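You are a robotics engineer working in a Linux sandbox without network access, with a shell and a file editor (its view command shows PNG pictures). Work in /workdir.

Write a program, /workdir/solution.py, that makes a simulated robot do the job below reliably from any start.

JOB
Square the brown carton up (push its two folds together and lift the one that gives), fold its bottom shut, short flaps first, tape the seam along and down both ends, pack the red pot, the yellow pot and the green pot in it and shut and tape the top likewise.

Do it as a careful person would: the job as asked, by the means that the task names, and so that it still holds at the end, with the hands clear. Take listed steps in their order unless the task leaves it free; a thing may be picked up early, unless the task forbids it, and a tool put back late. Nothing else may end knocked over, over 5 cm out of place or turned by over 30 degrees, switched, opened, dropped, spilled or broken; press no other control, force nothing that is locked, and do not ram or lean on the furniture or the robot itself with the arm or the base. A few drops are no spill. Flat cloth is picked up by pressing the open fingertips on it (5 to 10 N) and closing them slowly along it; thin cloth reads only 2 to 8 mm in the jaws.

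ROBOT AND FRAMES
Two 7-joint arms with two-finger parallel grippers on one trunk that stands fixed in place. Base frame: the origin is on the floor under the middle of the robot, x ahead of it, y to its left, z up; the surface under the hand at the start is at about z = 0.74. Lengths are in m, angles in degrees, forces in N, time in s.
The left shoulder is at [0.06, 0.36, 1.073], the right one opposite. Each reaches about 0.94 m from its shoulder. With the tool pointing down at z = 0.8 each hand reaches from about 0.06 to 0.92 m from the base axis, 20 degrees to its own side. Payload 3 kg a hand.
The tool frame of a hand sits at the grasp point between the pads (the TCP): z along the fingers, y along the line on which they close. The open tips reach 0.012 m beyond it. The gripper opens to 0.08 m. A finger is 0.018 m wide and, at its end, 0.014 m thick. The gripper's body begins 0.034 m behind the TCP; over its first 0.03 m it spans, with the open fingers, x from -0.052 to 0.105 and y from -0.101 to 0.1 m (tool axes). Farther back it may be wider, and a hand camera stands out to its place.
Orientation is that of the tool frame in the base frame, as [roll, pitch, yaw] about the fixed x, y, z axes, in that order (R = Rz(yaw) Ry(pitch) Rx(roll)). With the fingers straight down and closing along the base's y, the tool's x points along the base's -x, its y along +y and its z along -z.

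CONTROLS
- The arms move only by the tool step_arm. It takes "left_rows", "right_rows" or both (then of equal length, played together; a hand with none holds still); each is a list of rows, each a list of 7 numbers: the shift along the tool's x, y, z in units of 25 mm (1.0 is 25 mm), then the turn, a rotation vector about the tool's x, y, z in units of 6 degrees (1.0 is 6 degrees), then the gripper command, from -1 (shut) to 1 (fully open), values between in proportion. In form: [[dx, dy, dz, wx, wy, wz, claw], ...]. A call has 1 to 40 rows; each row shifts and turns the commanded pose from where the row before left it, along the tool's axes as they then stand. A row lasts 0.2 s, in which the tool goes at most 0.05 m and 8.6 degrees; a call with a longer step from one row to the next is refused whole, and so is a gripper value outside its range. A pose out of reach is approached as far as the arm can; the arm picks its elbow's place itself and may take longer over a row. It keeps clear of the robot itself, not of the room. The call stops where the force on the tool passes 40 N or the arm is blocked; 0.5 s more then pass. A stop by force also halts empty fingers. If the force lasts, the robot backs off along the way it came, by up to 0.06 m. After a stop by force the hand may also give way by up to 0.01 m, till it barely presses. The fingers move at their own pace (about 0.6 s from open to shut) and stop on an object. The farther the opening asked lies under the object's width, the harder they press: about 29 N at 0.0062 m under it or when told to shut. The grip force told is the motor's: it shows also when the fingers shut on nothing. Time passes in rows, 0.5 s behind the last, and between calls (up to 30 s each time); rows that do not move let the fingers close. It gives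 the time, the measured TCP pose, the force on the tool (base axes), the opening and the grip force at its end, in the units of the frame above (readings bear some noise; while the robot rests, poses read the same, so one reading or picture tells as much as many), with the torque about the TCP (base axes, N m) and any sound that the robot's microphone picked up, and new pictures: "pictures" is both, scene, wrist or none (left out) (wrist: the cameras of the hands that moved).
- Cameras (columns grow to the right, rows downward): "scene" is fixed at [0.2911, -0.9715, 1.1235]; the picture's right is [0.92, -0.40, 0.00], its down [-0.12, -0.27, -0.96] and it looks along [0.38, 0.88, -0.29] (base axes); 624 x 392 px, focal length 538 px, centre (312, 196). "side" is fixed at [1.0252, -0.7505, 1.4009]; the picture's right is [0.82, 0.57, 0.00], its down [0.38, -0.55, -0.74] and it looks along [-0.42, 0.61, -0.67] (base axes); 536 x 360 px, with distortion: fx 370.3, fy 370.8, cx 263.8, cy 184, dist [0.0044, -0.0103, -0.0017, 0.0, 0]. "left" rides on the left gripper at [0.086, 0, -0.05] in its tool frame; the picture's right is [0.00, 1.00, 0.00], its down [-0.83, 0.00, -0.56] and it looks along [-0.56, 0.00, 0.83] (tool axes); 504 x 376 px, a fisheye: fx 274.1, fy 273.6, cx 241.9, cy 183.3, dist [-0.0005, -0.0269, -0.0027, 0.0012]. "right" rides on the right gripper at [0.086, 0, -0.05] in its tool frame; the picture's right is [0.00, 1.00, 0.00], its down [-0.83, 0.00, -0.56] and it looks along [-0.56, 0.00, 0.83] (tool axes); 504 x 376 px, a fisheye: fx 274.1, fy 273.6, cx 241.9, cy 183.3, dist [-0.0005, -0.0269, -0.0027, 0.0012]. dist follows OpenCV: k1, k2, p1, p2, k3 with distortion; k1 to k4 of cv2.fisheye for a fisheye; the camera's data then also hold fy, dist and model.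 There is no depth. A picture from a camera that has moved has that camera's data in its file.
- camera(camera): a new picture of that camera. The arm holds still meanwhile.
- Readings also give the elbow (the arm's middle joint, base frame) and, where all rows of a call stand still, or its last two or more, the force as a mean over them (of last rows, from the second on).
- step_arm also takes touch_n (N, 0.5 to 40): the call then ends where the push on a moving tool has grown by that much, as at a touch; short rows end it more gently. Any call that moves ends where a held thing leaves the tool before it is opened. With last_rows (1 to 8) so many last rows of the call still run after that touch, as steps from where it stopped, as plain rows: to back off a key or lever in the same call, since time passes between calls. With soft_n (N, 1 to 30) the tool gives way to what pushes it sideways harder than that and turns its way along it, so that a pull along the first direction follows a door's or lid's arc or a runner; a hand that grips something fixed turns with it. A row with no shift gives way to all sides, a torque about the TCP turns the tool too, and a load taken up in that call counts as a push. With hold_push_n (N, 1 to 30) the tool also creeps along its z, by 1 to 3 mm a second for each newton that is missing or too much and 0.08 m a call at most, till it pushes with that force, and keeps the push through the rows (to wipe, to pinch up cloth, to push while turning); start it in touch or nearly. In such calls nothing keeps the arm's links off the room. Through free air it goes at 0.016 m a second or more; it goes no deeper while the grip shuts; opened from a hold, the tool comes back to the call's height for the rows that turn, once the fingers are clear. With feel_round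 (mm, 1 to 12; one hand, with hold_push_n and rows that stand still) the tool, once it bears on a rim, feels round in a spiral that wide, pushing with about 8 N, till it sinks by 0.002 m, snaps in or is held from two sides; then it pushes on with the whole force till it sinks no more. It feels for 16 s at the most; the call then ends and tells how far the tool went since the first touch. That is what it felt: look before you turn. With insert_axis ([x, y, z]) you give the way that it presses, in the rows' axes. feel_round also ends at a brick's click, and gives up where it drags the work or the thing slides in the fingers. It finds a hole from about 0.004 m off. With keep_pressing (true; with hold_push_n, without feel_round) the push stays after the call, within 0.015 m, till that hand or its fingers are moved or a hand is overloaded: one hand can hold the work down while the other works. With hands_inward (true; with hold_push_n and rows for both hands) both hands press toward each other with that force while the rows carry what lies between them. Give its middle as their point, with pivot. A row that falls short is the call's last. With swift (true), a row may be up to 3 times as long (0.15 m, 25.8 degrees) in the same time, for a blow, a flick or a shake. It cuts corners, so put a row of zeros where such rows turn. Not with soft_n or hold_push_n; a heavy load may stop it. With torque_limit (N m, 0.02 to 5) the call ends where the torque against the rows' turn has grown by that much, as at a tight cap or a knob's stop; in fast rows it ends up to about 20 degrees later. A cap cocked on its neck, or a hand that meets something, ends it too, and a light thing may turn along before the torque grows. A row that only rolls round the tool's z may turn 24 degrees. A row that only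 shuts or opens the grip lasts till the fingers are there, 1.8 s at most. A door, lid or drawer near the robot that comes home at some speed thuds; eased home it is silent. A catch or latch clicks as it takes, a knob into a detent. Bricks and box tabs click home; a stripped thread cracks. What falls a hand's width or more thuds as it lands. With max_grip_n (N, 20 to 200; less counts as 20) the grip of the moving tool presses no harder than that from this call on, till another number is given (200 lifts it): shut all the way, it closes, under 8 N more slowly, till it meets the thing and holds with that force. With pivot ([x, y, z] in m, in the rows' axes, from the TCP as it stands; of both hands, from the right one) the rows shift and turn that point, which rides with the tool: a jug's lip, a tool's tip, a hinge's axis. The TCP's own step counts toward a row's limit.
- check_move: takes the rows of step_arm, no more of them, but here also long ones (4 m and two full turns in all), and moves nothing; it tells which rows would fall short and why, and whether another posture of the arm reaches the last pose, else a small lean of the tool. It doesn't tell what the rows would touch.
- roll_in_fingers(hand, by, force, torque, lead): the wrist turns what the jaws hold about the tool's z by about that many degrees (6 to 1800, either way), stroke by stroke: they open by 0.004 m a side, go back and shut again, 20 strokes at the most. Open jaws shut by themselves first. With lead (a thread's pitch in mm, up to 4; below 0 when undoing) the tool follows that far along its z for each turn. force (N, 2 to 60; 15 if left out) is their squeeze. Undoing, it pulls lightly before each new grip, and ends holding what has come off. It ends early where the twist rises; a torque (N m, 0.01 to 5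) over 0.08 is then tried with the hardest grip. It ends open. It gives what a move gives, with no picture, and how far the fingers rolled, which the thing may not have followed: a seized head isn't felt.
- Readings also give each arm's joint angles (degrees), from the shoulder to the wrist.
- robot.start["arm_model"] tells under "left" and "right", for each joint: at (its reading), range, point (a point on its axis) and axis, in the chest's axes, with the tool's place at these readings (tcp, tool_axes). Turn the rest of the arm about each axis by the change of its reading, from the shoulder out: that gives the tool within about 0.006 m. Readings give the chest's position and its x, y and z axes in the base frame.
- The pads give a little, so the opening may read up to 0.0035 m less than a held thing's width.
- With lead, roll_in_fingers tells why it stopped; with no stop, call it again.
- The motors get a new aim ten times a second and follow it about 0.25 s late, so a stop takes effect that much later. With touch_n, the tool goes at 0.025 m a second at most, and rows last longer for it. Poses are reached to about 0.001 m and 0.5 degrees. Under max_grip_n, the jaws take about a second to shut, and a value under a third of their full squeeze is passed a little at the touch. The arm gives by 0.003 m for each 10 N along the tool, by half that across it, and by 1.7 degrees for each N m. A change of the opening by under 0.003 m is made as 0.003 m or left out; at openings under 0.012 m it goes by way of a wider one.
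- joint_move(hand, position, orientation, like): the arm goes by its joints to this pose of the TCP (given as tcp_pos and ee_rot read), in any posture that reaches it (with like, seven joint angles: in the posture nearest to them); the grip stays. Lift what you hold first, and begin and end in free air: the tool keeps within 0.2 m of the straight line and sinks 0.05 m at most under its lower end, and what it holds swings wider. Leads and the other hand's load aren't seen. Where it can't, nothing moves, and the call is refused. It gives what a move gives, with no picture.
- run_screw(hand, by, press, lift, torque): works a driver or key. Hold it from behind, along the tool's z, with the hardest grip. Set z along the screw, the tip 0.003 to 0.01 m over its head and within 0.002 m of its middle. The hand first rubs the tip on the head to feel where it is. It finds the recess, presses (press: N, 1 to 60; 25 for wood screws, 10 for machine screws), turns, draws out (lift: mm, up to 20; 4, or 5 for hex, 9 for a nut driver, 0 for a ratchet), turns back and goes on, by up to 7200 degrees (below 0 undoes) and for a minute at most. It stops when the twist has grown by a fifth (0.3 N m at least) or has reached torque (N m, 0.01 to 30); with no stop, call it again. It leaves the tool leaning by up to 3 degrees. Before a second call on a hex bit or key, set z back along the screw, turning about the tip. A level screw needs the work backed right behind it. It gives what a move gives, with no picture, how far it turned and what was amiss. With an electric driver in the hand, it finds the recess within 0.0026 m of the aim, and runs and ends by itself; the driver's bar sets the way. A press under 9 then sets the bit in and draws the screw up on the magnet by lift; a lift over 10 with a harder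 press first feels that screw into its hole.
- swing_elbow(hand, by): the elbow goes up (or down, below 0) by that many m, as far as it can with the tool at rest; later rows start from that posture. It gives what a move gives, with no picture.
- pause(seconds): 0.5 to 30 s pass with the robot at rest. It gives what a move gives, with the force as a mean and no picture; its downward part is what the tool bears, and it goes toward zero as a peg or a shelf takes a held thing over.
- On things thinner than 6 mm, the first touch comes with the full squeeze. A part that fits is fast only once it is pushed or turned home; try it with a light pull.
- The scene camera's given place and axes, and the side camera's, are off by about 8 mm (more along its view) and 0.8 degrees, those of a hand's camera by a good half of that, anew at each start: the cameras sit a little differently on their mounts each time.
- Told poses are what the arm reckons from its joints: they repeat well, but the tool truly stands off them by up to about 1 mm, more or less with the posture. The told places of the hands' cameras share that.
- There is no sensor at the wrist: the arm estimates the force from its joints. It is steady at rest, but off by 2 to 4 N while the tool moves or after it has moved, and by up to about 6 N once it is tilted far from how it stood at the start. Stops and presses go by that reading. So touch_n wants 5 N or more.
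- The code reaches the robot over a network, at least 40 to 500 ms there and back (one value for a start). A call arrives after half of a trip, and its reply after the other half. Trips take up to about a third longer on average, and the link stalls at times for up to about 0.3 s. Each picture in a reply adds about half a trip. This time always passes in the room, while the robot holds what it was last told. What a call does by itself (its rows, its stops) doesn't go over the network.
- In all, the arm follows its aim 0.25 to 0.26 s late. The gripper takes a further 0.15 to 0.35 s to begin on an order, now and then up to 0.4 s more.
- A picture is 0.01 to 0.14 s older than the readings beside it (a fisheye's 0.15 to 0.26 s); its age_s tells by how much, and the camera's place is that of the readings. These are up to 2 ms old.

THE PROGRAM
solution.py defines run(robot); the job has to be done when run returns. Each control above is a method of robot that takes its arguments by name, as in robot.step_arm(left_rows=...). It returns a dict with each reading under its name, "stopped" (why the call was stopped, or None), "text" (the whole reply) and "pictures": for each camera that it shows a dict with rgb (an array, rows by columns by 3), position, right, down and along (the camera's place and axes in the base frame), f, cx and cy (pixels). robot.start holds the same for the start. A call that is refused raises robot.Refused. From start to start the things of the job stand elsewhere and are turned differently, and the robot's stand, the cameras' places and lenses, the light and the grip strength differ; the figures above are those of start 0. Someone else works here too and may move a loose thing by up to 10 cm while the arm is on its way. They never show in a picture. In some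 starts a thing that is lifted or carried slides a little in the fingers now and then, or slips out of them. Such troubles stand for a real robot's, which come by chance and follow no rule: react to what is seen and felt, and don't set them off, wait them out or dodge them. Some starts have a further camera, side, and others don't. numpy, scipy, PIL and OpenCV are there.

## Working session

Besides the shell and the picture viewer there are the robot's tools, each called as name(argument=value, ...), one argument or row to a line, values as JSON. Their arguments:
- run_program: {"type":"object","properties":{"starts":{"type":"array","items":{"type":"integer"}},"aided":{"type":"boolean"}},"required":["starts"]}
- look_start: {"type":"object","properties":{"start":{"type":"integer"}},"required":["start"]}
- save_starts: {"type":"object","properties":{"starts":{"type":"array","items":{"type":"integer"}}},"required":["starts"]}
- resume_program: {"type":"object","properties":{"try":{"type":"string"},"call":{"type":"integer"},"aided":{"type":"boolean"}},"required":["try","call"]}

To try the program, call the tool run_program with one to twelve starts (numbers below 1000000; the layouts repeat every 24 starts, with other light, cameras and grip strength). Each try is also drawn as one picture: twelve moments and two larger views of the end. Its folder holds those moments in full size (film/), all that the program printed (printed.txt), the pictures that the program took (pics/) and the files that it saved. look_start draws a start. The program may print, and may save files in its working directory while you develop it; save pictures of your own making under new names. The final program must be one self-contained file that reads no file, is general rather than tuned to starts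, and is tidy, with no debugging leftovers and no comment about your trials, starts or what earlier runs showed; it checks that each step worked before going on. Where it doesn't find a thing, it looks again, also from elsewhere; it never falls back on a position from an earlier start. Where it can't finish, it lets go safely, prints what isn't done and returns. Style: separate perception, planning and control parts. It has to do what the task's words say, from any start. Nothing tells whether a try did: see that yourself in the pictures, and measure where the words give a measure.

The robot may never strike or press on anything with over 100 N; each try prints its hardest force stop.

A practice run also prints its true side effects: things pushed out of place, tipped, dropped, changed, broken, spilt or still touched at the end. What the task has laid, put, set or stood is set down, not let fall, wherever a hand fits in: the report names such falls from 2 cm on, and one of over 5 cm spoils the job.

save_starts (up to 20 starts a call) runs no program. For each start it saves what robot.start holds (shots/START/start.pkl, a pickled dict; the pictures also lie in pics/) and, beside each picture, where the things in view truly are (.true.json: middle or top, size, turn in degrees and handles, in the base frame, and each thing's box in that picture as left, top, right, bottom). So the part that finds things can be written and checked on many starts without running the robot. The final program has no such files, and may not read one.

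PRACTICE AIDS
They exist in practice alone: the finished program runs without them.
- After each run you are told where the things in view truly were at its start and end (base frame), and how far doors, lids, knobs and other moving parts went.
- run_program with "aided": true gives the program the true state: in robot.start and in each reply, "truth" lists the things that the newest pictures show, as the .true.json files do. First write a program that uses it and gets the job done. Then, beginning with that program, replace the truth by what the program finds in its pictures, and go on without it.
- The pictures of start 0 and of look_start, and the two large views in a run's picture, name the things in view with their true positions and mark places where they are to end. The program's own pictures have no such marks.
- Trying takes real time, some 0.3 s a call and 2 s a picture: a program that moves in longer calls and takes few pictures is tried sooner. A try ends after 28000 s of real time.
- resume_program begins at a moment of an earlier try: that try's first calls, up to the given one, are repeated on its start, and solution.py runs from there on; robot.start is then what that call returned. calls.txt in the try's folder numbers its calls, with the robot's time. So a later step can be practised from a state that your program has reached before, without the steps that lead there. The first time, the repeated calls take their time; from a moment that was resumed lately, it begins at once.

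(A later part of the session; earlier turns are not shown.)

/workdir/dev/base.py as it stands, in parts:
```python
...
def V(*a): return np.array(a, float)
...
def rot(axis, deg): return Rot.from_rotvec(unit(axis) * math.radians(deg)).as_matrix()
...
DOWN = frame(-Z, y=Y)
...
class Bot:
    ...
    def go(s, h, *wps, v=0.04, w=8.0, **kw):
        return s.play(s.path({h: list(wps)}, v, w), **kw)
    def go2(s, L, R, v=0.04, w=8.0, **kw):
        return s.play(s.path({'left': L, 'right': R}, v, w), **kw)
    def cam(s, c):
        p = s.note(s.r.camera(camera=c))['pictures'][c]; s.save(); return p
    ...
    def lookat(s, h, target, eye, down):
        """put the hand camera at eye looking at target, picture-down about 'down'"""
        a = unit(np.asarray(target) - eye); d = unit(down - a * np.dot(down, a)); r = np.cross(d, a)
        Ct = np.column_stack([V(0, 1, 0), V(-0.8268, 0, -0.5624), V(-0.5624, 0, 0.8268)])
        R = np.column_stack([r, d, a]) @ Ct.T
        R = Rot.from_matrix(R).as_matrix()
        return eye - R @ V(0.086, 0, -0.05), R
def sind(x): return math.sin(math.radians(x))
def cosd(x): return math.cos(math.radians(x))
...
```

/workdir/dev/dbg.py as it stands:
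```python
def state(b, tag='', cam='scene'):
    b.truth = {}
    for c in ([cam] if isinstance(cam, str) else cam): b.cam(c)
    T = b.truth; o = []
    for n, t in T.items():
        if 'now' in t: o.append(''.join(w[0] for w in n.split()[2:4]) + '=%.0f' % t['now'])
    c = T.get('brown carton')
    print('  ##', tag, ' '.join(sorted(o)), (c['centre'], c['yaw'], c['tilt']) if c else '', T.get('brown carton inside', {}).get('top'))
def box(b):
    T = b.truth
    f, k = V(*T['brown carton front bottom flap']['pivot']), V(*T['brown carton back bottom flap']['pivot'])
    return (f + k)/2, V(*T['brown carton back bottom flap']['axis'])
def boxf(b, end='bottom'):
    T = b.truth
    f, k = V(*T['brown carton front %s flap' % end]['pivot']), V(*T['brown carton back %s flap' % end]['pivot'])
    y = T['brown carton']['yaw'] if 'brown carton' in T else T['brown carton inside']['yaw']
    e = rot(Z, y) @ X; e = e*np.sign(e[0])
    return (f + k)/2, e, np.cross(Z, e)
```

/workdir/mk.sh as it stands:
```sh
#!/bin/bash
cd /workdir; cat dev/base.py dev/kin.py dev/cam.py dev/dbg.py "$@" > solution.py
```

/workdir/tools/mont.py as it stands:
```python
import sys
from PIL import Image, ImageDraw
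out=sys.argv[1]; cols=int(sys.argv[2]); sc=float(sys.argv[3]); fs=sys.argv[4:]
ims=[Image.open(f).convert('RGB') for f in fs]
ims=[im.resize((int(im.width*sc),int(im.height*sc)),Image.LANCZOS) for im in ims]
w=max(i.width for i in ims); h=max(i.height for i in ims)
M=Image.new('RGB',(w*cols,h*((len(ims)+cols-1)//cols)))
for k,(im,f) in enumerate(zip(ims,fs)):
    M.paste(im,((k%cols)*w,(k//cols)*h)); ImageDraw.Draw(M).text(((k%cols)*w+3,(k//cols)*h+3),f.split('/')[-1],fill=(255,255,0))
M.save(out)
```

View /workdir/v/a.png

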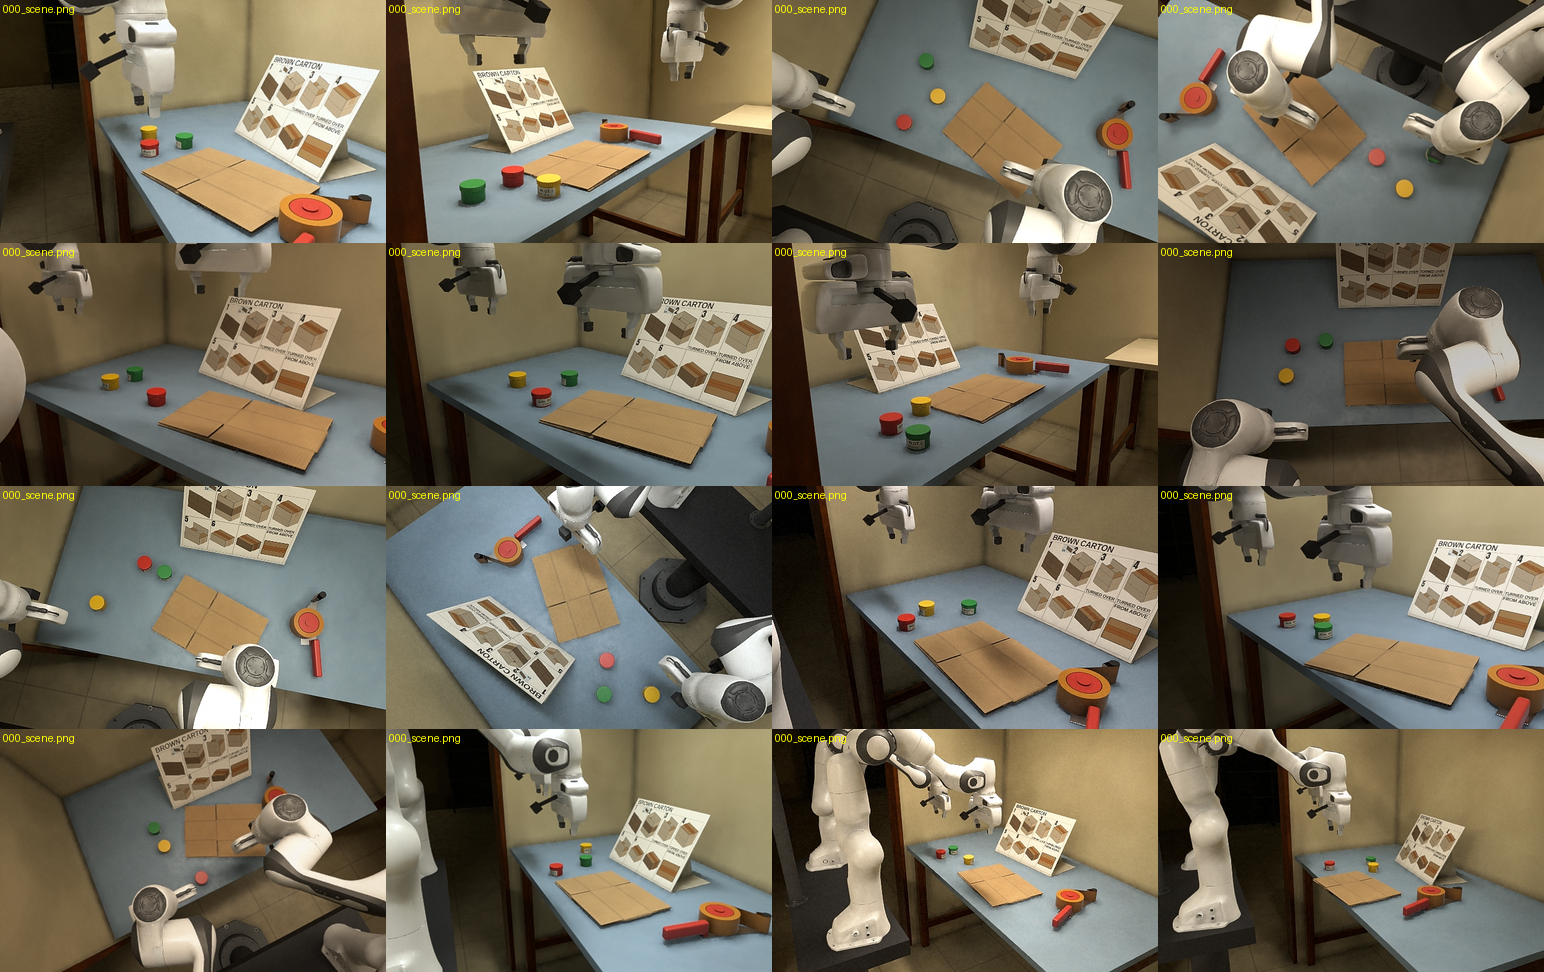

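```bash
cd /workdir; cat > dev/e29.py <<'E'
def run(robot):
    import pickle
    b = Bot(robot); b.quiet = True
    home = {'left': V(0.42, 0.14, 1.16), 'right': V(0.42, -0.38, 1.16)}
    b.go2([(home['left'], DOWN, 0.08)], [(home['right'], DOWN, 0.08)], hold=1)
    views = [('left', b.cam('left')), ('right', b.cam('right'))]; b.cam('scene')
    c = b.truth['brown carton']; C = V(*c['centre']); a = rot(Z, c['yaw']) @ X
    for h, T, sy in (('left', C - 0.11*a + V(0, 0.04, 0), 0.36), ('right', C + 0.26*a + V(0, -0.02, 0), -0.36)):
        T[0] = min(T[0], 0.7)
        base = math.degrees(math.atan2(sy - T[1], 0.06 - T[0]))
        for daz, d, off in ((-75, 0.38, 30), (0, 0.28, 22), (75, 0.34, 36)):
            u = rot(Z, base + daz) @ X
            p, R = b.lookat(h, T, T + d*(u*sind(off) + Z*cosd(off)), -u)
            b.go(h, (p, R), v=0.05, w=8.5, hold=1); views.append((h, b.cam(h)))
        b.go(h, (home[h], DOWN), v=0.05, w=8.5)
    pickle.dump({'views': views, 'truth': b.truth, 'start': {k: v for k, v in robot.start.items() if k != 'pictures'}}, open('survey.pkl', 'wb'))
E
./mk.sh dev/e29.py
```

```text
(no output)
```

run_program(
  starts=[0,1,2,3,4,5,6,7,8,9,10,11],
  aided=true,
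)

```text
start 0: the program ran to its end; ended at 32 s after 18 calls; force stops 0; side effects: none; picture: runs/046_start0/film.png
truly, at the start (base frame, m): brown carton middle [0.647, -0.251, 0.742], turned -72.0 degrees; red pot middle [0.556, -0.072, 0.76], turned -54.0 degrees; brown carton inside top [0.605, -0.264, 0.818], turned -72.0 degrees; yellow pot middle [0.594, 0.06, 0.76], turned -157.0 degrees; green pot middle [0.672, -0.059, 0.76], turned -122.0 degrees; brown carton back bottom flap middle [0.608, -0.42, 0.751], turned to 0.0 degrees (shut 90.0, open 0.0); brown carton front bottom flap middle [0.563, -0.277, 0.742], turned to 0.0 degrees (shut 90.0, open 0.0); brown carton right bottom flap middle [0.622, -0.453, 0.744], turned to -0.0 degrees (shut 90.0, open 0.0); brown carton left bottom flap middle [0.556, -0.243, 0.748], turned to 0.0 degrees (shut 90.0, open 0.0); brown carton back wall middle [0.693, -0.394, 0.751], turned to 178.0 degrees (shut 90.0, open 0.0); brown carton right wall middle [0.703, -0.427, 0.744], turned to 2.0 degrees (shut 90.0, open 0.0); brown carton left wall middle [0.637, -0.217, 0.748], turned to 2.0 degrees (shut 90.0, open 0.0); red tape gun middle [0.675, -0.592, 0.769], turned 22.0 degrees; brown carton back top flap middle [0.777, -0.367, 0.751], turned to 0.0 degrees (shut 90.0, open 0.0); brown carton front top flap middle [0.732, -0.224, 0.742], turned to 0.0 degrees (shut 90.0, open 0.0); brown carton right top flap middle [0.784, -0.401, 0.744], turned to -0.0 degrees (shut 90.0, open 0.0)
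truly, at the end (base frame, m): red pot middle [0.556, -0.072, 0.76], turned -54.0 degrees; brown carton inside top [0.605, -0.264, 0.818], turned -72.0 degrees; yellow pot middle [0.594, 0.06, 0.76], turned -157.0 degrees; green pot middle [0.672, -0.059, 0.76], turned -122.0 degrees
truly, parts that move: brown carton back bottom flap turns from 90 (shut) to 0 (open) degrees: 0 at the start, 0 to 0 on the way, 0 at the end; brown carton front bottom flap turns from 90 (shut) to 0 (open) degrees: 0 at the start, 0 to 0 on the way, 0 at the end; brown carton right bottom flap turns from 90 (shut) to 0 (open) degrees: -0 at the start, -0 to -0 on the way, -0 at the end; brown carton left bottom flap turns from 90 (shut) to 0 (open) degrees: 0 at the start, 0 to 0 on the way, 0 at the end; brown carton back wall turns from 90 (shut) to 0 (open) degrees: 178 at the start, 178 to 178 on the way, 178 at the end; brown carton right wall turns from 90 (shut) to 0 (open) degrees: 2 at the start, 2 to 2 on the way, 2 at the end; brown carton left wall turns from 90 (shut) to 0 (open) degrees: 2 at the start, 2 to 2 on the way, 2 at the end; brown carton back top flap turns from 90 (shut) to 0 (open) degrees: 0 at the start, 0 to 0 on the way, 0 at the end

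start 1: the program ran to its end; ended at 29 s after 18 calls; force stops 0; side effects: none; picture: runs/046_start1/film.png
truly, at the start (base frame, m): brown carton middle [0.736, -0.131, 0.742], turned -88.0 degrees; red pot middle [0.787, 0.044, 0.76], turned 31.0 degrees; brown carton inside top [0.692, -0.132, 0.818], turned -88.0 degrees; yellow pot middle [0.673, 0.036, 0.76], turned -179.0 degrees; green pot middle [0.786, 0.161, 0.76], turned 45.0 degrees; brown carton back bottom flap middle [0.654, -0.284, 0.751], turned to 0.0 degrees (shut 90.0, open 0.0); brown carton right bottom flap middle [0.659, -0.319, 0.744], turned to -0.0 degrees (shut 90.0, open 0.0); brown carton front bottom flap middle [0.647, -0.134, 0.742], turned to 0.0 degrees (shut 90.0, open 0.0); brown carton left bottom flap middle [0.65, -0.099, 0.748], turned to 0.0 degrees (shut 90.0, open 0.0); brown carton back wall middle [0.742, -0.28, 0.751], turned to 178.0 degrees (shut 90.0, open 0.0); brown carton right wall middle [0.744, -0.316, 0.744], turned to 2.0 degrees (shut 90.0, open 0.0); brown carton left wall middle [0.735, -0.095, 0.748], turned to 2.0 degrees (shut 90.0, open 0.0); brown carton back top flap middle [0.831, -0.277, 0.751], turned to 0.0 degrees (shut 90.0, open 0.0); brown carton right top flap middle [0.829, -0.312, 0.744], turned to -0.0 degrees (shut 90.0, open 0.0); red tape gun middle [0.785, -0.493, 0.769], turned -10.0 degrees
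truly, at the end (base frame, m): brown carton middle [0.736, -0.131, 0.742], turned -88.0 degrees; red pot middle [0.787, 0.044, 0.76], turned 31.0 degrees; brown carton inside top [0.692, -0.132, 0.818], turned -88.0 degrees; yellow pot middle [0.673, 0.036, 0.76], turned -179.0 degrees; green pot middle [0.786, 0.161, 0.76], turned 45.0 degrees
truly, parts that move: brown carton back bottom flap turns from 90 (shut) to 0 (open) degrees: 0 at the start, 0 to 0 on the way, 0 at the end; brown carton right bottom flap turns from 90 (shut) to 0 (open) degrees: -0 at the start, -0 to -0 on the way, -0 at the end; brown carton front bottom flap turns from 90 (shut) to 0 (open) degrees: 0 at the start, 0 to 0 on the way, 0 at the end; brown carton left bottom flap turns from 90 (shut) to 0 (open) degrees: 0 at the start, 0 to 0 on the way, 0 at the end; brown carton back wall turns from 90 (shut) to 0 (open) degrees: 178 at the start, 178 to 178 on the way, 178 at the end; brown carton right wall turns from 90 (shut) to 0 (open) degrees: 2 at the start, 2 to 2 on the way, 2 at the end; brown carton left wall turns from 90 (shut) to 0 (open) degrees: 2 at the start, 2 to 2 on the way, 2 at the end; brown carton back top flap turns from 90 (shut) to 0 (open) degrees: 0 at the start, 0 to 0 on the way, 0 at the end

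start 2: the program ran to its end; ended at 27 s after 18 calls; force stops 0; side effects: none; picture: runs/046_start2/film.png
truly, at the start (base frame, m): brown carton middle [0.704, -0.125, 0.742], turned -111.0 degrees; red pot middle [0.609, 0.155, 0.76], turned -20.0 degrees; brown carton inside top [0.662, -0.109, 0.818], turned -111.0 degrees; yellow pot middle [0.739, 0.076, 0.76], turned 156.0 degrees; green pot middle [0.849, 0.164, 0.76], turned 80.0 degrees; brown carton back bottom flap middle [0.567, -0.233, 0.751], turned to 0.0 degrees (shut 90.0, open 0.0); brown carton back wall middle [0.65, -0.265, 0.751], turned to 178.0 degrees (shut 90.0, open 0.0); brown carton back top flap middle [0.733, -0.297, 0.751], turned to 0.0 degrees (shut 90.0, open 0.0); brown carton front bottom flap middle [0.621, -0.093, 0.742], turned to 0.0 degrees (shut 90.0, open 0.0); brown carton left bottom flap middle [0.637, -0.062, 0.748], turned to 0.0 degrees (shut 90.0, open 0.0); brown carton left wall middle [0.717, -0.092, 0.748], turned to 2.0 degrees (shut 90.0, open 0.0); brown carton front top flap middle [0.787, -0.157, 0.742], turned to 0.0 degrees (shut 90.0, open 0.0); brown carton left top flap middle [0.796, -0.123, 0.748], turned to 0.0 degrees (shut 90.0, open 0.0)
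truly, at the end (base frame, m): red pot middle [0.609, 0.155, 0.76], turned -20.0 degrees; brown carton inside top [0.662, -0.109, 0.818], turned -111.0 degrees; yellow pot middle [0.739, 0.076, 0.76], turned 156.0 degrees; green pot middle [0.849, 0.164, 0.76], turned 80.0 degrees
truly, parts that move: brown carton back bottom flap turns from 90 (shut) to 0 (open) degrees: 0 at the start, 0 to 0 on the way, 0 at the end; brown carton back wall turns from 90 (shut) to 0 (open) degrees: 178 at the start, 178 to 178 on the way, 178 at the end; brown carton back top flap turns from 90 (shut) to 0 (open) degrees: 0 at the start, 0 to 0 on the way, 0 at the end; brown carton front bottom flap turns from 90 (shut) to 0 (open) degrees: 0 at the start, 0 to 0 on the way, 0 at the end; brown carton left bottom flap turns from 90 (shut) to 0 (open) degrees: 0 at the start, 0 to 0 on the way, 0 at the end; brown carton left wall turns from 90 (shut) to 0 (open) degrees: 2 at the start, 2 to 2 on the way, 2 at the end; brown carton front top flap turns from 90 (shut) to 0 (open) degrees: 0 at the start, 0 to 0 on the way, 0 at the end; brown carton left top flap turns from 90 (shut) to 0 (open) degrees: 0 at the start, 0 to 0 on the way, 0 at the end

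start 3: the program ran to its end; ended at 25 s after 18 calls; force stops 0; side effects: none; picture: runs/046_start3/film.png
truly, at the start (base frame, m): brown carton middle [0.595, -0.156, 0.742], turned -111.0 degrees; red pot middle [0.57, 0.049, 0.76], turned -54.0 degrees; brown carton inside top [0.553, -0.14, 0.818], turned -111.0 degrees; yellow pot middle [0.621, 0.172, 0.76], turned -141.0 degrees; green pot middle [0.475, 0.218, 0.76], turned -13.0 degrees; brown carton back wall middle [0.54, -0.295, 0.751], turned to 178.0 degrees (shut 90.0, open 0.0); brown carton back top flap middle [0.623, -0.328, 0.751], turned to 0.0 degrees (shut 90.0, open 0.0); brown carton left wall middle [0.608, -0.123, 0.748], turned to 2.0 degrees (shut 90.0, open 0.0); brown carton front top flap middle [0.678, -0.188, 0.742], turned to 0.0 degrees (shut 90.0, open 0.0); brown carton left top flap middle [0.687, -0.154, 0.748], turned to 0.0 degrees (shut 90.0, open 0.0); brown carton right wall middle [0.528, -0.328, 0.744], turned to 2.0 degrees (shut 90.0, open 0.0); brown carton back bottom flap middle [0.458, -0.263, 0.751], turned to 0.0 degrees (shut 90.0, open 0.0); brown carton right top flap middle [0.607, -0.359, 0.744], turned to -0.0 degrees (shut 90.0, open 0.0); brown carton front bottom flap middle [0.512, -0.124, 0.742], turned to 0.0 degrees (shut 90.0, open 0.0); brown carton left bottom flap middle [0.529, -0.092, 0.748], turned to 0.0 degrees (shut 90.0, open 0.0); brown carton right bottom flap middle [0.448, -0.297, 0.744], turned to -0.0 degrees (shut 90.0, open 0.0)
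truly, at the end (base frame, m): red pot middle [0.57, 0.049, 0.76], turned -54.0 degrees; brown carton inside top [0.553, -0.14, 0.818], turned -111.0 degrees; yellow pot middle [0.621, 0.172, 0.76], turned -141.0 degrees; green pot middle [0.475, 0.218, 0.76], turned -13.0 degrees; brown carton right bottom flap middle [0.448, -0.297, 0.744], turned to -0.0 degrees (shut 90.0, open 0.0); brown carton back bottom flap middle [0.458, -0.263, 0.751], turned to 0.0 degrees (shut 90.0, open 0.0); brown carton right wall middle [0.528, -0.328, 0.744], turned to 2.0 degrees (shut 90.0, open 0.0); brown carton back wall middle [0.54, -0.295, 0.751], turned to 178.0 degrees (shut 90.0, open 0.0)
truly, parts that move: brown carton back wall turns from 90 (shut) to 0 (open) degrees: 178 at the start, 178 to 178 on the way, 178 at the end; brown carton back top flap turns from 90 (shut) to 0 (open) degrees: 0 at the start, 0 to 0 on the way, 0 at the end; brown carton left wall turns from 90 (shut) to 0 (open) degrees: 2 at the start, 2 to 2 on the way, 2 at the end; brown carton front top flap turns from 90 (shut) to 0 (open) degrees: 0 at the start, 0 to 0 on the way, 0 at the end; brown carton left top flap turns from 90 (shut) to 0 (open) degrees: 0 at the start, 0 to 0 on the way, 0 at the end; brown carton right wall turns from 90 (shut) to 0 (open) degrees: 2 at the start, 2 to 2 on the way, 2 at the end; brown carton back bottom flap turns from 90 (shut) to 0 (open) degrees: 0 at the start, 0 to 0 on the way, 0 at the end; brown carton right top flap turns from 90 (shut) to 0 (open) degrees: -0 at the start, -0 to -0 on the way, -0 at the end

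start 4: the program ran to its end; ended at 25 s after 18 calls; force stops 0; side effects: none; picture: runs/046_start4/film.png
truly, at the start (base frame, m): brown carton middle [0.696, -0.239, 0.742], turned -86.0 degrees; red pot middle [0.655, -0.051, 0.76], turned 163.0 degrees; brown carton inside top [0.652, -0.242, 0.818], turned -86.0 degrees; yellow pot middle [0.653, 0.148, 0.76], turned -127.0 degrees; green pot middle [0.753, 0.142, 0.76], turned -152.0 degrees; brown carton front bottom flap middle [0.608, -0.245, 0.742], turned to 0.0 degrees (shut 90.0, open 0.0); brown carton left bottom flap middle [0.609, -0.21, 0.748], turned to 0.0 degrees (shut 90.0, open 0.0); brown carton back bottom flap middle [0.618, -0.395, 0.751], turned to 0.0 degrees (shut 90.0, open 0.0); brown carton left wall middle [0.694, -0.204, 0.748], turned to 2.0 degrees (shut 90.0, open 0.0); brown carton back wall middle [0.707, -0.388, 0.751], turned to 178.0 degrees (shut 90.0, open 0.0); brown carton right bottom flap middle [0.625, -0.429, 0.744], turned to -0.0 degrees (shut 90.0, open 0.0); brown carton right wall middle [0.709, -0.424, 0.744], turned to 2.0 degrees (shut 90.0, open 0.0); brown carton left top flap middle [0.779, -0.198, 0.748], turned to 0.0 degrees (shut 90.0, open 0.0); brown carton front top flap middle [0.785, -0.233, 0.742], turned to 0.0 degrees (shut 90.0, open 0.0); brown carton back top flap middle [0.796, -0.382, 0.751], turned to 0.0 degrees (shut 90.0, open 0.0)
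truly, at the end (base frame, m): red pot middle [0.655, -0.051, 0.76], turned 163.0 degrees; brown carton inside top [0.652, -0.242, 0.818], turned -86.0 degrees; yellow pot middle [0.653, 0.148, 0.76], turned -127.0 degrees; green pot middle [0.753, 0.142, 0.76], turned -152.0 degrees
truly, parts that move: brown carton front bottom flap turns from 90 (shut) to 0 (open) degrees: 0 at the start, 0 to 0 on the way, 0 at the end; brown carton left bottom flap turns from 90 (shut) to 0 (open) degrees: 0 at the start, 0 to 0 on the way, 0 at the end; brown carton back bottom flap turns from 90 (shut) to 0 (open) degrees: 0 at the start, 0 to 0 on the way, 0 at the end; brown carton left wall turns from 90 (shut) to 0 (open) degrees: 2 at the start, 2 to 2 on the way, 2 at the end; brown carton back wall turns from 90 (shut) to 0 (open) degrees: 178 at the start, 178 to 178 on the way, 178 at the end; brown carton right bottom flap turns from 90 (shut) to 0 (open) degrees: -0 at the start, -0 to -0 on the way, -0 at the end; brown carton right wall turns from 90 (shut) to 0 (open) degrees: 2 at the start, 2 to 2 on the way, 2 at the end; brown carton left top flap turns from 90 (shut) to 0 (open) degrees: 0 at the start, 0 to 0 on the way, 0 at the end

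start 5: the program ran to its end; ended at 25 s after 18 calls; force stops 0; side effects: none; picture: runs/046_start5/film.png
truly, at the start (base frame, m): brown carton middle [0.694, -0.186, 0.742], turned -78.0 degrees; red pot middle [0.627, -0.023, 0.76], turned 4.0 degrees; brown carton inside top [0.65, -0.195, 0.818], turned -78.0 degrees; yellow pot middle [0.669, 0.147, 0.76], turned 179.0 degrees; green pot middle [0.793, 0.038, 0.76], turned -145.0 degrees; brown carton back bottom flap middle [0.638, -0.351, 0.751], turned to 0.0 degrees (shut 90.0, open 0.0); brown carton right bottom flap middle [0.649, -0.384, 0.744], turned to -0.0 degrees (shut 90.0, open 0.0); brown carton front bottom flap middle [0.607, -0.204, 0.742], turned to 0.0 degrees (shut 90.0, open 0.0); brown carton left bottom flap middle [0.603, -0.169, 0.748], turned to 0.0 degrees (shut 90.0, open 0.0); brown carton back wall middle [0.725, -0.333, 0.751], turned to 178.0 degrees (shut 90.0, open 0.0); brown carton right wall middle [0.732, -0.367, 0.744], turned to 2.0 degrees (shut 90.0, open 0.0); brown carton left wall middle [0.686, -0.152, 0.748], turned to 2.0 degrees (shut 90.0, open 0.0); brown carton back top flap middle [0.812, -0.314, 0.751], turned to 0.0 degrees (shut 90.0, open 0.0); brown carton front top flap middle [0.781, -0.168, 0.742], turned to 0.0 degrees (shut 90.0, open 0.0); brown carton left top flap middle [0.77, -0.134, 0.748], turned to 0.0 degrees (shut 90.0, open 0.0); red tape gun middle [0.781, -0.596, 0.769], turned -6.0 degrees
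truly, at the end (base frame, m): red pot middle [0.627, -0.023, 0.76], turned 4.0 degrees; brown carton inside top [0.65, -0.195, 0.818], turned -78.0 degrees; yellow pot middle [0.669, 0.147, 0.76], turned 179.0 degrees; green pot middle [0.793, 0.038, 0.76], turned -145.0 degrees
truly, parts that move: brown carton back bottom flap turns from 90 (shut) to 0 (open) degrees: 0 at the start, 0 to 0 on the way, 0 at the end; brown carton right bottom flap turns from 90 (shut) to 0 (open) degrees: -0 at the start, -0 to -0 on the way, -0 at the end; brown carton front bottom flap turns from 90 (shut) to 0 (open) degrees: 0 at the start, 0 to 0 on the way, 0 at the end; brown carton left bottom flap turns from 90 (shut) to 0 (open) degrees: 0 at the start, 0 to 0 on the way, 0 at the end; brown carton back wall turns from 90 (shut) to 0 (open) degrees: 178 at the start, 178 to 178 on the way, 178 at the end; brown carton right wall turns from 90 (shut) to 0 (open) degrees: 2 at the start, 2 to 2 on the way, 2 at the end; brown carton left wall turns from 90 (shut) to 0 (open) degrees: 2 at the start, 2 to 2 on the way, 2 at the end; brown carton back top flap turns from 90 (shut) to 0 (open) degrees: 0 at the start, 0 to 0 on the way, 0 at the end

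start 6: the program ran to its end; ended at 27 s after 18 calls; force stops 0; side effects: none; picture: runs/046_start6/film.png
truly, at the start (base frame, m): brown carton middle [0.62, -0.145, 0.742], turned -90.0 degrees; red pot middle [0.74, 0.18, 0.76], turned 10.0 degrees; brown carton inside top [0.575, -0.145, 0.818], turned -90.0 degrees; yellow pot middle [0.798, 0.011, 0.76], turned -132.0 degrees; green pot middle [0.5, 0.101, 0.76], turned 128.0 degrees; brown carton back wall middle [0.62, -0.295, 0.751], turned to 178.0 degrees (shut 90.0, open 0.0); brown carton back top flap middle [0.709, -0.295, 0.751], turned to 0.0 degrees (shut 90.0, open 0.0); brown carton right wall middle [0.62, -0.33, 0.744], turned to 2.0 degrees (shut 90.0, open 0.0); brown carton back bottom flap middle [0.531, -0.295, 0.751], turned to 0.0 degrees (shut 90.0, open 0.0); brown carton right top flap middle [0.705, -0.33, 0.744], turned to -0.0 degrees (shut 90.0, open 0.0); brown carton right bottom flap middle [0.535, -0.33, 0.744], turned to -0.0 degrees (shut 90.0, open 0.0); brown carton left wall middle [0.62, -0.11, 0.748], turned to 2.0 degrees (shut 90.0, open 0.0); brown carton front top flap middle [0.709, -0.145, 0.742], turned to 0.0 degrees (shut 90.0, open 0.0); brown carton front bottom flap middle [0.531, -0.145, 0.742], turned to 0.0 degrees (shut 90.0, open 0.0); brown carton left top flap middle [0.705, -0.11, 0.748], turned to 0.0 degrees (shut 90.0, open 0.0); brown carton left bottom flap middle [0.535, -0.11, 0.748], turned to 0.0 degrees (shut 90.0, open 0.0)
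truly, at the end (base frame, m): red pot middle [0.74, 0.18, 0.76], turned 10.0 degrees; brown carton inside top [0.575, -0.145, 0.818], turned -90.0 degrees; yellow pot middle [0.798, 0.011, 0.76], turned -132.0 degrees; green pot middle [0.5, 0.101, 0.76], turned 128.0 degrees; brown carton back bottom flap middle [0.531, -0.295, 0.751], turned to 0.0 degrees (shut 90.0, open 0.0); brown carton right bottom flap middle [0.535, -0.33, 0.744], turned to -0.0 degrees (shut 90.0, open 0.0)
truly, parts that move: brown carton back wall turns from 90 (shut) to 0 (open) degrees: 178 at the start, 178 to 178 on the way, 178 at the end; brown carton back top flap turns from 90 (shut) to 0 (open) degrees: 0 at the start, 0 to 0 on the way, 0 at the end; brown carton right wall turns from 90 (shut) to 0 (open) degrees: 2 at the start, 2 to 2 on the way, 2 at the end; brown carton back bottom flap turns from 90 (shut) to 0 (open) degrees: 0 at the start, 0 to 0 on the way, 0 at the end; brown carton right top flap turns from 90 (shut) to 0 (open) degrees: -0 at the start, -0 to -0 on the way, -0 at the end; brown carton right bottom flap turns from 90 (shut) to 0 (open) degrees: -0 at the start, -0 to -0 on the way, -0 at the end; brown carton left wall turns from 90 (shut) to 0 (open) degrees: 2 at the start, 2 to 2 on the way, 2 at the end; brown carton front top flap turns from 90 (shut) to 0 (open) degrees: 0 at the start, 0 to 0 on the way, 0 at the end

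start 7: the program ran to its end; ended at 26 s after 18 calls; force stops 0; side effects: none; picture: runs/046_start7/film.png
truly, at the start (base frame, m): brown carton middle [0.72, -0.145, 0.742], turned -90.0 degrees; red pot middle [0.743, 0.135, 0.76], turned -24.0 degrees; brown carton inside top [0.675, -0.145, 0.818], turned -90.0 degrees; yellow pot middle [0.77, 0.009, 0.76], turned -3.0 degrees; green pot middle [0.639, 0.145, 0.76], turned -177.0 degrees; brown carton back bottom flap middle [0.631, -0.295, 0.751], turned to 0.0 degrees (shut 90.0, open 0.0); brown carton right bottom flap middle [0.635, -0.33, 0.744], turned to -0.0 degrees (shut 90.0, open 0.0); brown carton back wall middle [0.72, -0.295, 0.751], turned to 178.0 degrees (shut 90.0, open 0.0); brown carton right wall middle [0.72, -0.33, 0.744], turned to 2.0 degrees (shut 90.0, open 0.0); brown carton right top flap middle [0.805, -0.33, 0.744], turned to -0.0 degrees (shut 90.0, open 0.0); brown carton front bottom flap middle [0.631, -0.145, 0.742], turned to 0.0 degrees (shut 90.0, open 0.0); brown carton back top flap middle [0.809, -0.295, 0.751], turned to 0.0 degrees (shut 90.0, open 0.0); brown carton left bottom flap middle [0.635, -0.11, 0.748], turned to 0.0 degrees (shut 90.0, open 0.0); red tape gun middle [0.739, -0.556, 0.769], turned 10.0 degrees; brown carton left wall middle [0.72, -0.11, 0.748], turned to 2.0 degrees (shut 90.0, open 0.0); brown carton front top flap middle [0.809, -0.145, 0.742], turned to 0.0 degrees (shut 90.0, open 0.0)
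truly, at the end (base frame, m): brown carton middle [0.72, -0.145, 0.742], turned -90.0 degrees; red pot middle [0.743, 0.135, 0.76], turned -24.0 degrees; brown carton inside top [0.675, -0.145, 0.818], turned -90.0 degrees; yellow pot middle [0.77, 0.009, 0.76], turned -3.0 degrees; green pot middle [0.639, 0.145, 0.76], turned -177.0 degrees
truly, parts that move: brown carton back bottom flap turns from 90 (shut) to 0 (open) degrees: 0 at the start, 0 to 0 on the way, 0 at the end; brown carton right bottom flap turns from 90 (shut) to 0 (open) degrees: -0 at the start, -0 to -0 on the way, -0 at the end; brown carton back wall turns from 90 (shut) to 0 (open) degrees: 178 at the start, 178 to 178 on the way, 178 at the end; brown carton right wall turns from 90 (shut) to 0 (open) degrees: 2 at the start, 2 to 2 on the way, 2 at the end; brown carton right top flap turns from 90 (shut) to 0 (open) degrees: -0 at the start, -0 to -0 on the way, -0 at the end; brown carton front bottom flap turns from 90 (shut) to 0 (open) degrees: 0 at the start, 0 to 0 on the way, 0 at the end; brown carton back top flap turns from 90 (shut) to 0 (open) degrees: 0 at the start, 0 to 0 on the way, 0 at the end; brown carton left bottom flap turns from 90 (shut) to 0 (open) degrees: 0 at the start, 0 to 0 on the way, 0 at the end

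start 8: the program ran to its end; ended at 26 s after 18 calls; force stops 0; side effects: none; picture: runs/046_start8/film.png
truly, at the start (base frame, m): brown carton middle [0.72, -0.045, 0.742], turned -90.0 degrees; red pot middle [0.827, 0.257, 0.76], turned 93.0 degrees; brown carton inside top [0.675, -0.045, 0.818], turned -90.0 degrees; yellow pot middle [0.707, 0.276, 0.76], turned -41.0 degrees; green pot middle [0.844, 0.131, 0.76], turned 162.0 degrees; brown carton back bottom flap middle [0.631, -0.195, 0.751], turned to 0.0 degrees (shut 90.0, open 0.0); brown carton back wall middle [0.72, -0.195, 0.751], turned to 178.0 degrees (shut 90.0, open 0.0); brown carton back top flap middle [0.809, -0.195, 0.751], turned to 0.0 degrees (shut 90.0, open 0.0); brown carton front bottom flap middle [0.631, -0.045, 0.742], turned to 0.0 degrees (shut 90.0, open 0.0); brown carton left bottom flap middle [0.635, -0.01, 0.748], turned to 0.0 degrees (shut 90.0, open 0.0); brown carton left wall middle [0.72, -0.01, 0.748], turned to 2.0 degrees (shut 90.0, open 0.0); brown carton front top flap middle [0.809, -0.045, 0.742], turned to 0.0 degrees (shut 90.0, open 0.0); brown carton left top flap middle [0.805, -0.01, 0.748], turned to 0.0 degrees (shut 90.0, open 0.0); red tape gun middle [0.739, -0.456, 0.769], turned 10.0 degrees
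truly, at the end (base frame, m): red pot middle [0.827, 0.257, 0.76], turned 93.0 degrees; brown carton inside top [0.675, -0.045, 0.818], turned -90.0 degrees; yellow pot middle [0.707, 0.276, 0.76], turned -41.0 degrees; green pot middle [0.844, 0.131, 0.76], turned 162.0 degrees
truly, parts that move: brown carton back bottom flap turns from 90 (shut) to 0 (open) degrees: 0 at the start, 0 to 0 on the way, 0 at the end; brown carton back wall turns from 90 (shut) to 0 (open) degrees: 178 at the start, 178 to 178 on the way, 178 at the end; brown carton back top flap turns from 90 (shut) to 0 (open) degrees: 0 at the start, 0 to 0 on the way, 0 at the end; brown carton front bottom flap turns from 90 (shut) to 0 (open) degrees: 0 at the start, 0 to 0 on the way, 0 at the end; brown carton left bottom flap turns from 90 (shut) to 0 (open) degrees: 0 at the start, 0 to 0 on the way, 0 at the end; brown carton left wall turns from 90 (shut) to 0 (open) degrees: 2 at the start, 2 to 2 on the way, 2 at the end; brown carton front top flap turns from 90 (shut) to 0 (open) degrees: 0 at the start, 0 to 0 on the way, 0 at the end; brown carton left top flap turns from 90 (shut) to 0 (open) degrees: 0 at the start, 0 to 0 on the way, 0 at the end

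start 9: the program ran to its end; ended at 27 s after 18 calls; force stops 0; side effects: none; picture: runs/046_start9/film.png
truly, at the start (base frame, m): brown carton middle [0.682, -0.174, 0.742], turned -109.0 degrees; red pot middle [0.842, 0.047, 0.76], turned -14.0 degrees; brown carton inside top [0.64, -0.159, 0.818], turned -109.0 degrees; yellow pot middle [0.655, 0.185, 0.76], turned -139.0 degrees; green pot middle [0.82, -0.036, 0.76], turned -100.0 degrees; brown carton back bottom flap middle [0.548, -0.286, 0.751], turned to 0.0 degrees (shut 90.0, open 0.0); brown carton right bottom flap middle [0.54, -0.32, 0.744], turned to -0.0 degrees (shut 90.0, open 0.0); brown carton back wall middle [0.632, -0.315, 0.751], turned to 178.0 degrees (shut 90.0, open 0.0); brown carton right wall middle [0.62, -0.348, 0.744], turned to 2.0 degrees (shut 90.0, open 0.0); brown carton front bottom flap middle [0.598, -0.144, 0.742], turned to 0.0 degrees (shut 90.0, open 0.0); brown carton back top flap middle [0.716, -0.345, 0.751], turned to 0.0 degrees (shut 90.0, open 0.0); brown carton left bottom flap middle [0.613, -0.112, 0.748], turned to 0.0 degrees (shut 90.0, open 0.0); brown carton left wall middle [0.694, -0.141, 0.748], turned to 2.0 degrees (shut 90.0, open 0.0); brown carton front top flap middle [0.766, -0.203, 0.742], turned to 0.0 degrees (shut 90.0, open 0.0); brown carton left top flap middle [0.774, -0.169, 0.748], turned to 0.0 degrees (shut 90.0, open 0.0); red tape gun middle [0.689, -0.606, 0.769], turned 10.0 degrees
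truly, at the end (base frame, m): red pot middle [0.842, 0.047, 0.76], turned -14.0 degrees; brown carton inside top [0.64, -0.159, 0.818], turned -109.0 degrees; yellow pot middle [0.655, 0.185, 0.76], turned -139.0 degrees; green pot middle [0.82, -0.036, 0.76], turned -100.0 degrees; brown carton back bottom flap middle [0.548, -0.286, 0.751], turned to 0.0 degrees (shut 90.0, open 0.0)
truly, parts that move: brown carton back bottom flap turns from 90 (shut) to 0 (open) degrees: 0 at the start, 0 to 0 on the way, 0 at the end; brown carton right bottom flap turns from 90 (shut) to 0 (open) degrees: -0 at the start, -0 to -0 on the way, -0 at the end; brown carton back wall turns from 90 (shut) to 0 (open) degrees: 178 at the start, 178 to 178 on the way, 178 at the end; brown carton right wall turns from 90 (shut) to 0 (open) degrees: 2 at the start, 2 to 2 on the way, 2 at the end; brown carton front bottom flap turns from 90 (shut) to 0 (open) degrees: 0 at the start, 0 to 0 on the way, 0 at the end; brown carton back top flap turns from 90 (shut) to 0 (open) degrees: 0 at the start, 0 to 0 on the way, 0 at the end; brown carton left bottom flap turns from 90 (shut) to 0 (open) degrees: 0 at the start, 0 to 0 on the way, 0 at the end; brown carton left wall turns from 90 (shut) to 0 (open) degrees: 2 at the start, 2 to 2 on the way, 2 at the end

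start 10: the program ran to its end; ended at 24 s after 18 calls; force stops 0; side effects: none; picture: runs/046_start10/film.png
truly, at the start (base frame, m): brown carton middle [0.665, -0.204, 0.742], turned -112.0 degrees; red pot middle [0.725, 0.012, 0.76], turned 104.0 degrees; brown carton inside top [0.623, -0.187, 0.818], turned -112.0 degrees; yellow pot middle [0.682, 0.204, 0.76], turned -68.0 degrees; green pot middle [0.811, 0.093, 0.76], turned -1.0 degrees; brown carton back wall middle [0.608, -0.343, 0.751], turned to 178.0 degrees (shut 90.0, open 0.0); brown carton back bottom flap middle [0.526, -0.309, 0.751], turned to 0.0 degrees (shut 90.0, open 0.0); brown carton back top flap middle [0.69, -0.376, 0.751], turned to 0.0 degrees (shut 90.0, open 0.0); brown carton front bottom flap middle [0.582, -0.17, 0.742], turned to 0.0 degrees (shut 90.0, open 0.0); brown carton left wall middle [0.678, -0.171, 0.748], turned to 2.0 degrees (shut 90.0, open 0.0); brown carton left bottom flap middle [0.599, -0.139, 0.748], turned to 0.0 degrees (shut 90.0, open 0.0); brown carton front top flap middle [0.747, -0.238, 0.742], turned to 0.0 degrees (shut 90.0, open 0.0); brown carton left top flap middle [0.756, -0.204, 0.748], turned to 0.0 degrees (shut 90.0, open 0.0); red tape gun middle [0.703, -0.572, 0.769], turned 3.0 degrees; leaflet middle [0.953, -0.248, 0.873], turned -76.0 degrees
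truly, at the end (base frame, m): red pot middle [0.725, 0.012, 0.76], turned 104.0 degrees; brown carton inside top [0.623, -0.187, 0.818], turned -112.0 degrees; yellow pot middle [0.682, 0.204, 0.76], turned -68.0 degrees; green pot middle [0.811, 0.093, 0.76], turned -1.0 degrees; brown carton back bottom flap middle [0.526, -0.309, 0.751], turned to 0.0 degrees (shut 90.0, open 0.0)
truly, parts that move: brown carton back wall turns from 90 (shut) to 0 (open) degrees: 178 at the start, 178 to 178 on the way, 178 at the end; brown carton back bottom flap turns from 90 (shut) to 0 (open) degrees: 0 at the start, 0 to 0 on the way, 0 at the end; brown carton back top flap turns from 90 (shut) to 0 (open) degrees: 0 at the start, 0 to 0 on the way, 0 at the end; brown carton front bottom flap turns from 90 (shut) to 0 (open) degrees: 0 at the start, 0 to 0 on the way, 0 at the end; brown carton left wall turns from 90 (shut) to 0 (open) degrees: 2 at the start, 2 to 2 on the way, 2 at the end; brown carton left bottom flap turns from 90 (shut) to 0 (open) degrees: 0 at the start, 0 to 0 on the way, 0 at the end; brown carton front top flap turns from 90 (shut) to 0 (open) degrees: 0 at the start, 0 to 0 on the way, 0 at the end; brown carton left top flap turns from 90 (shut) to 0 (open) degrees: 0 at the start, 0 to 0 on the way, 0 at the end

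start 11: the program ran to its end; ended at 23 s after 18 calls; force stops 0; side effects: none; picture: runs/046_start11/film.png
truly, at the start (base frame, m): brown carton middle [0.591, -0.125, 0.742], turned -93.0 degrees; red pot middle [0.498, 0.083, 0.76], turned 54.0 degrees; brown carton inside top [0.547, -0.122, 0.818], turned -93.0 degrees; yellow pot middle [0.605, 0.142, 0.76], turned -122.0 degrees; green pot middle [0.732, 0.064, 0.76], turned -72.0 degrees; brown carton back top flap middle [0.671, -0.279, 0.751], turned to 0.0 degrees (shut 90.0, open 0.0); brown carton back wall middle [0.583, -0.274, 0.751], turned to 178.0 degrees (shut 90.0, open 0.0); brown carton right top flap middle [0.665, -0.314, 0.744], turned to -0.0 degrees (shut 90.0, open 0.0); brown carton right wall middle [0.581, -0.309, 0.744], turned to 2.0 degrees (shut 90.0, open 0.0); brown carton front top flap middle [0.68, -0.13, 0.742], turned to 0.0 degrees (shut 90.0, open 0.0); brown carton back bottom flap middle [0.494, -0.269, 0.751], turned to 0.0 degrees (shut 90.0, open 0.0); brown carton left top flap middle [0.678, -0.094, 0.748], turned to 0.0 degrees (shut 90.0, open 0.0); brown carton left wall middle [0.593, -0.089, 0.748], turned to 2.0 degrees (shut 90.0, open 0.0); brown carton right bottom flap middle [0.496, -0.304, 0.744], turned to -0.0 degrees (shut 90.0, open 0.0); brown carton front bottom flap middle [0.503, -0.119, 0.742], turned to 0.0 degrees (shut 90.0, open 0.0); brown carton left bottom flap middle [0.509, -0.084, 0.748], turned to 0.0 degrees (shut 90.0, open 0.0)
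truly, at the end (base frame, m): red pot middle [0.498, 0.083, 0.76], turned 54.0 degrees; brown carton inside top [0.547, -0.122, 0.818], turned -93.0 degrees; yellow pot middle [0.605, 0.142, 0.76], turned -122.0 degrees; green pot middle [0.732, 0.064, 0.76], turned -72.0 degrees; brown carton right bottom flap middle [0.496, -0.304, 0.744], turned to -0.0 degrees (shut 90.0, open 0.0); brown carton back bottom flap middle [0.494, -0.269, 0.751], turned to 0.0 degrees (shut 90.0, open 0.0)
truly, parts that move: brown carton back top flap turns from 90 (shut) to 0 (open) degrees: 0 at the start, 0 to 0 on the way, 0 at the end; brown carton back wall turns from 90 (shut) to 0 (open) degrees: 178 at the start, 178 to 178 on the way, 178 at the end; brown carton right top flap turns from 90 (shut) to 0 (open) degrees: -0 at the start, -0 to -0 on the way, -0 at the end; brown carton right wall turns from 90 (shut) to 0 (open) degrees: 2 at the start, 2 to 2 on the way, 2 at the end; brown carton front top flap turns from 90 (shut) to 0 (open) degrees: 0 at the start, 0 to 0 on the way, 0 at the end; brown carton back bottom flap turns from 90 (shut) to 0 (open) degrees: 0 at the start, 0 to 0 on the way, 0 at the end; brown carton left top flap turns from 90 (shut) to 0 (open) degrees: 0 at the start, 0 to 0 on the way, 0 at the end; brown carton left wall turns from 90 (shut) to 0 (open) degrees: 2 at the start, 2 to 2 on the way, 2 at the end
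```

```bash
cd /workdir
mkdir -p data; for s in 0 1 2 3 4 5 6 7 8 9 10 11; do cp runs/046_start$s/survey.pkl data/survey$s.pkl; done; python3 tools/mont.py v/a.png 4 0.76 $(ls runs/046_start0/pics/*.png | grep -v -e scene -e side -e '/000') $(ls runs/046_start9/pics/*.png | grep -v -e scene -e side -e '/000')
```

```text
(no output)
```

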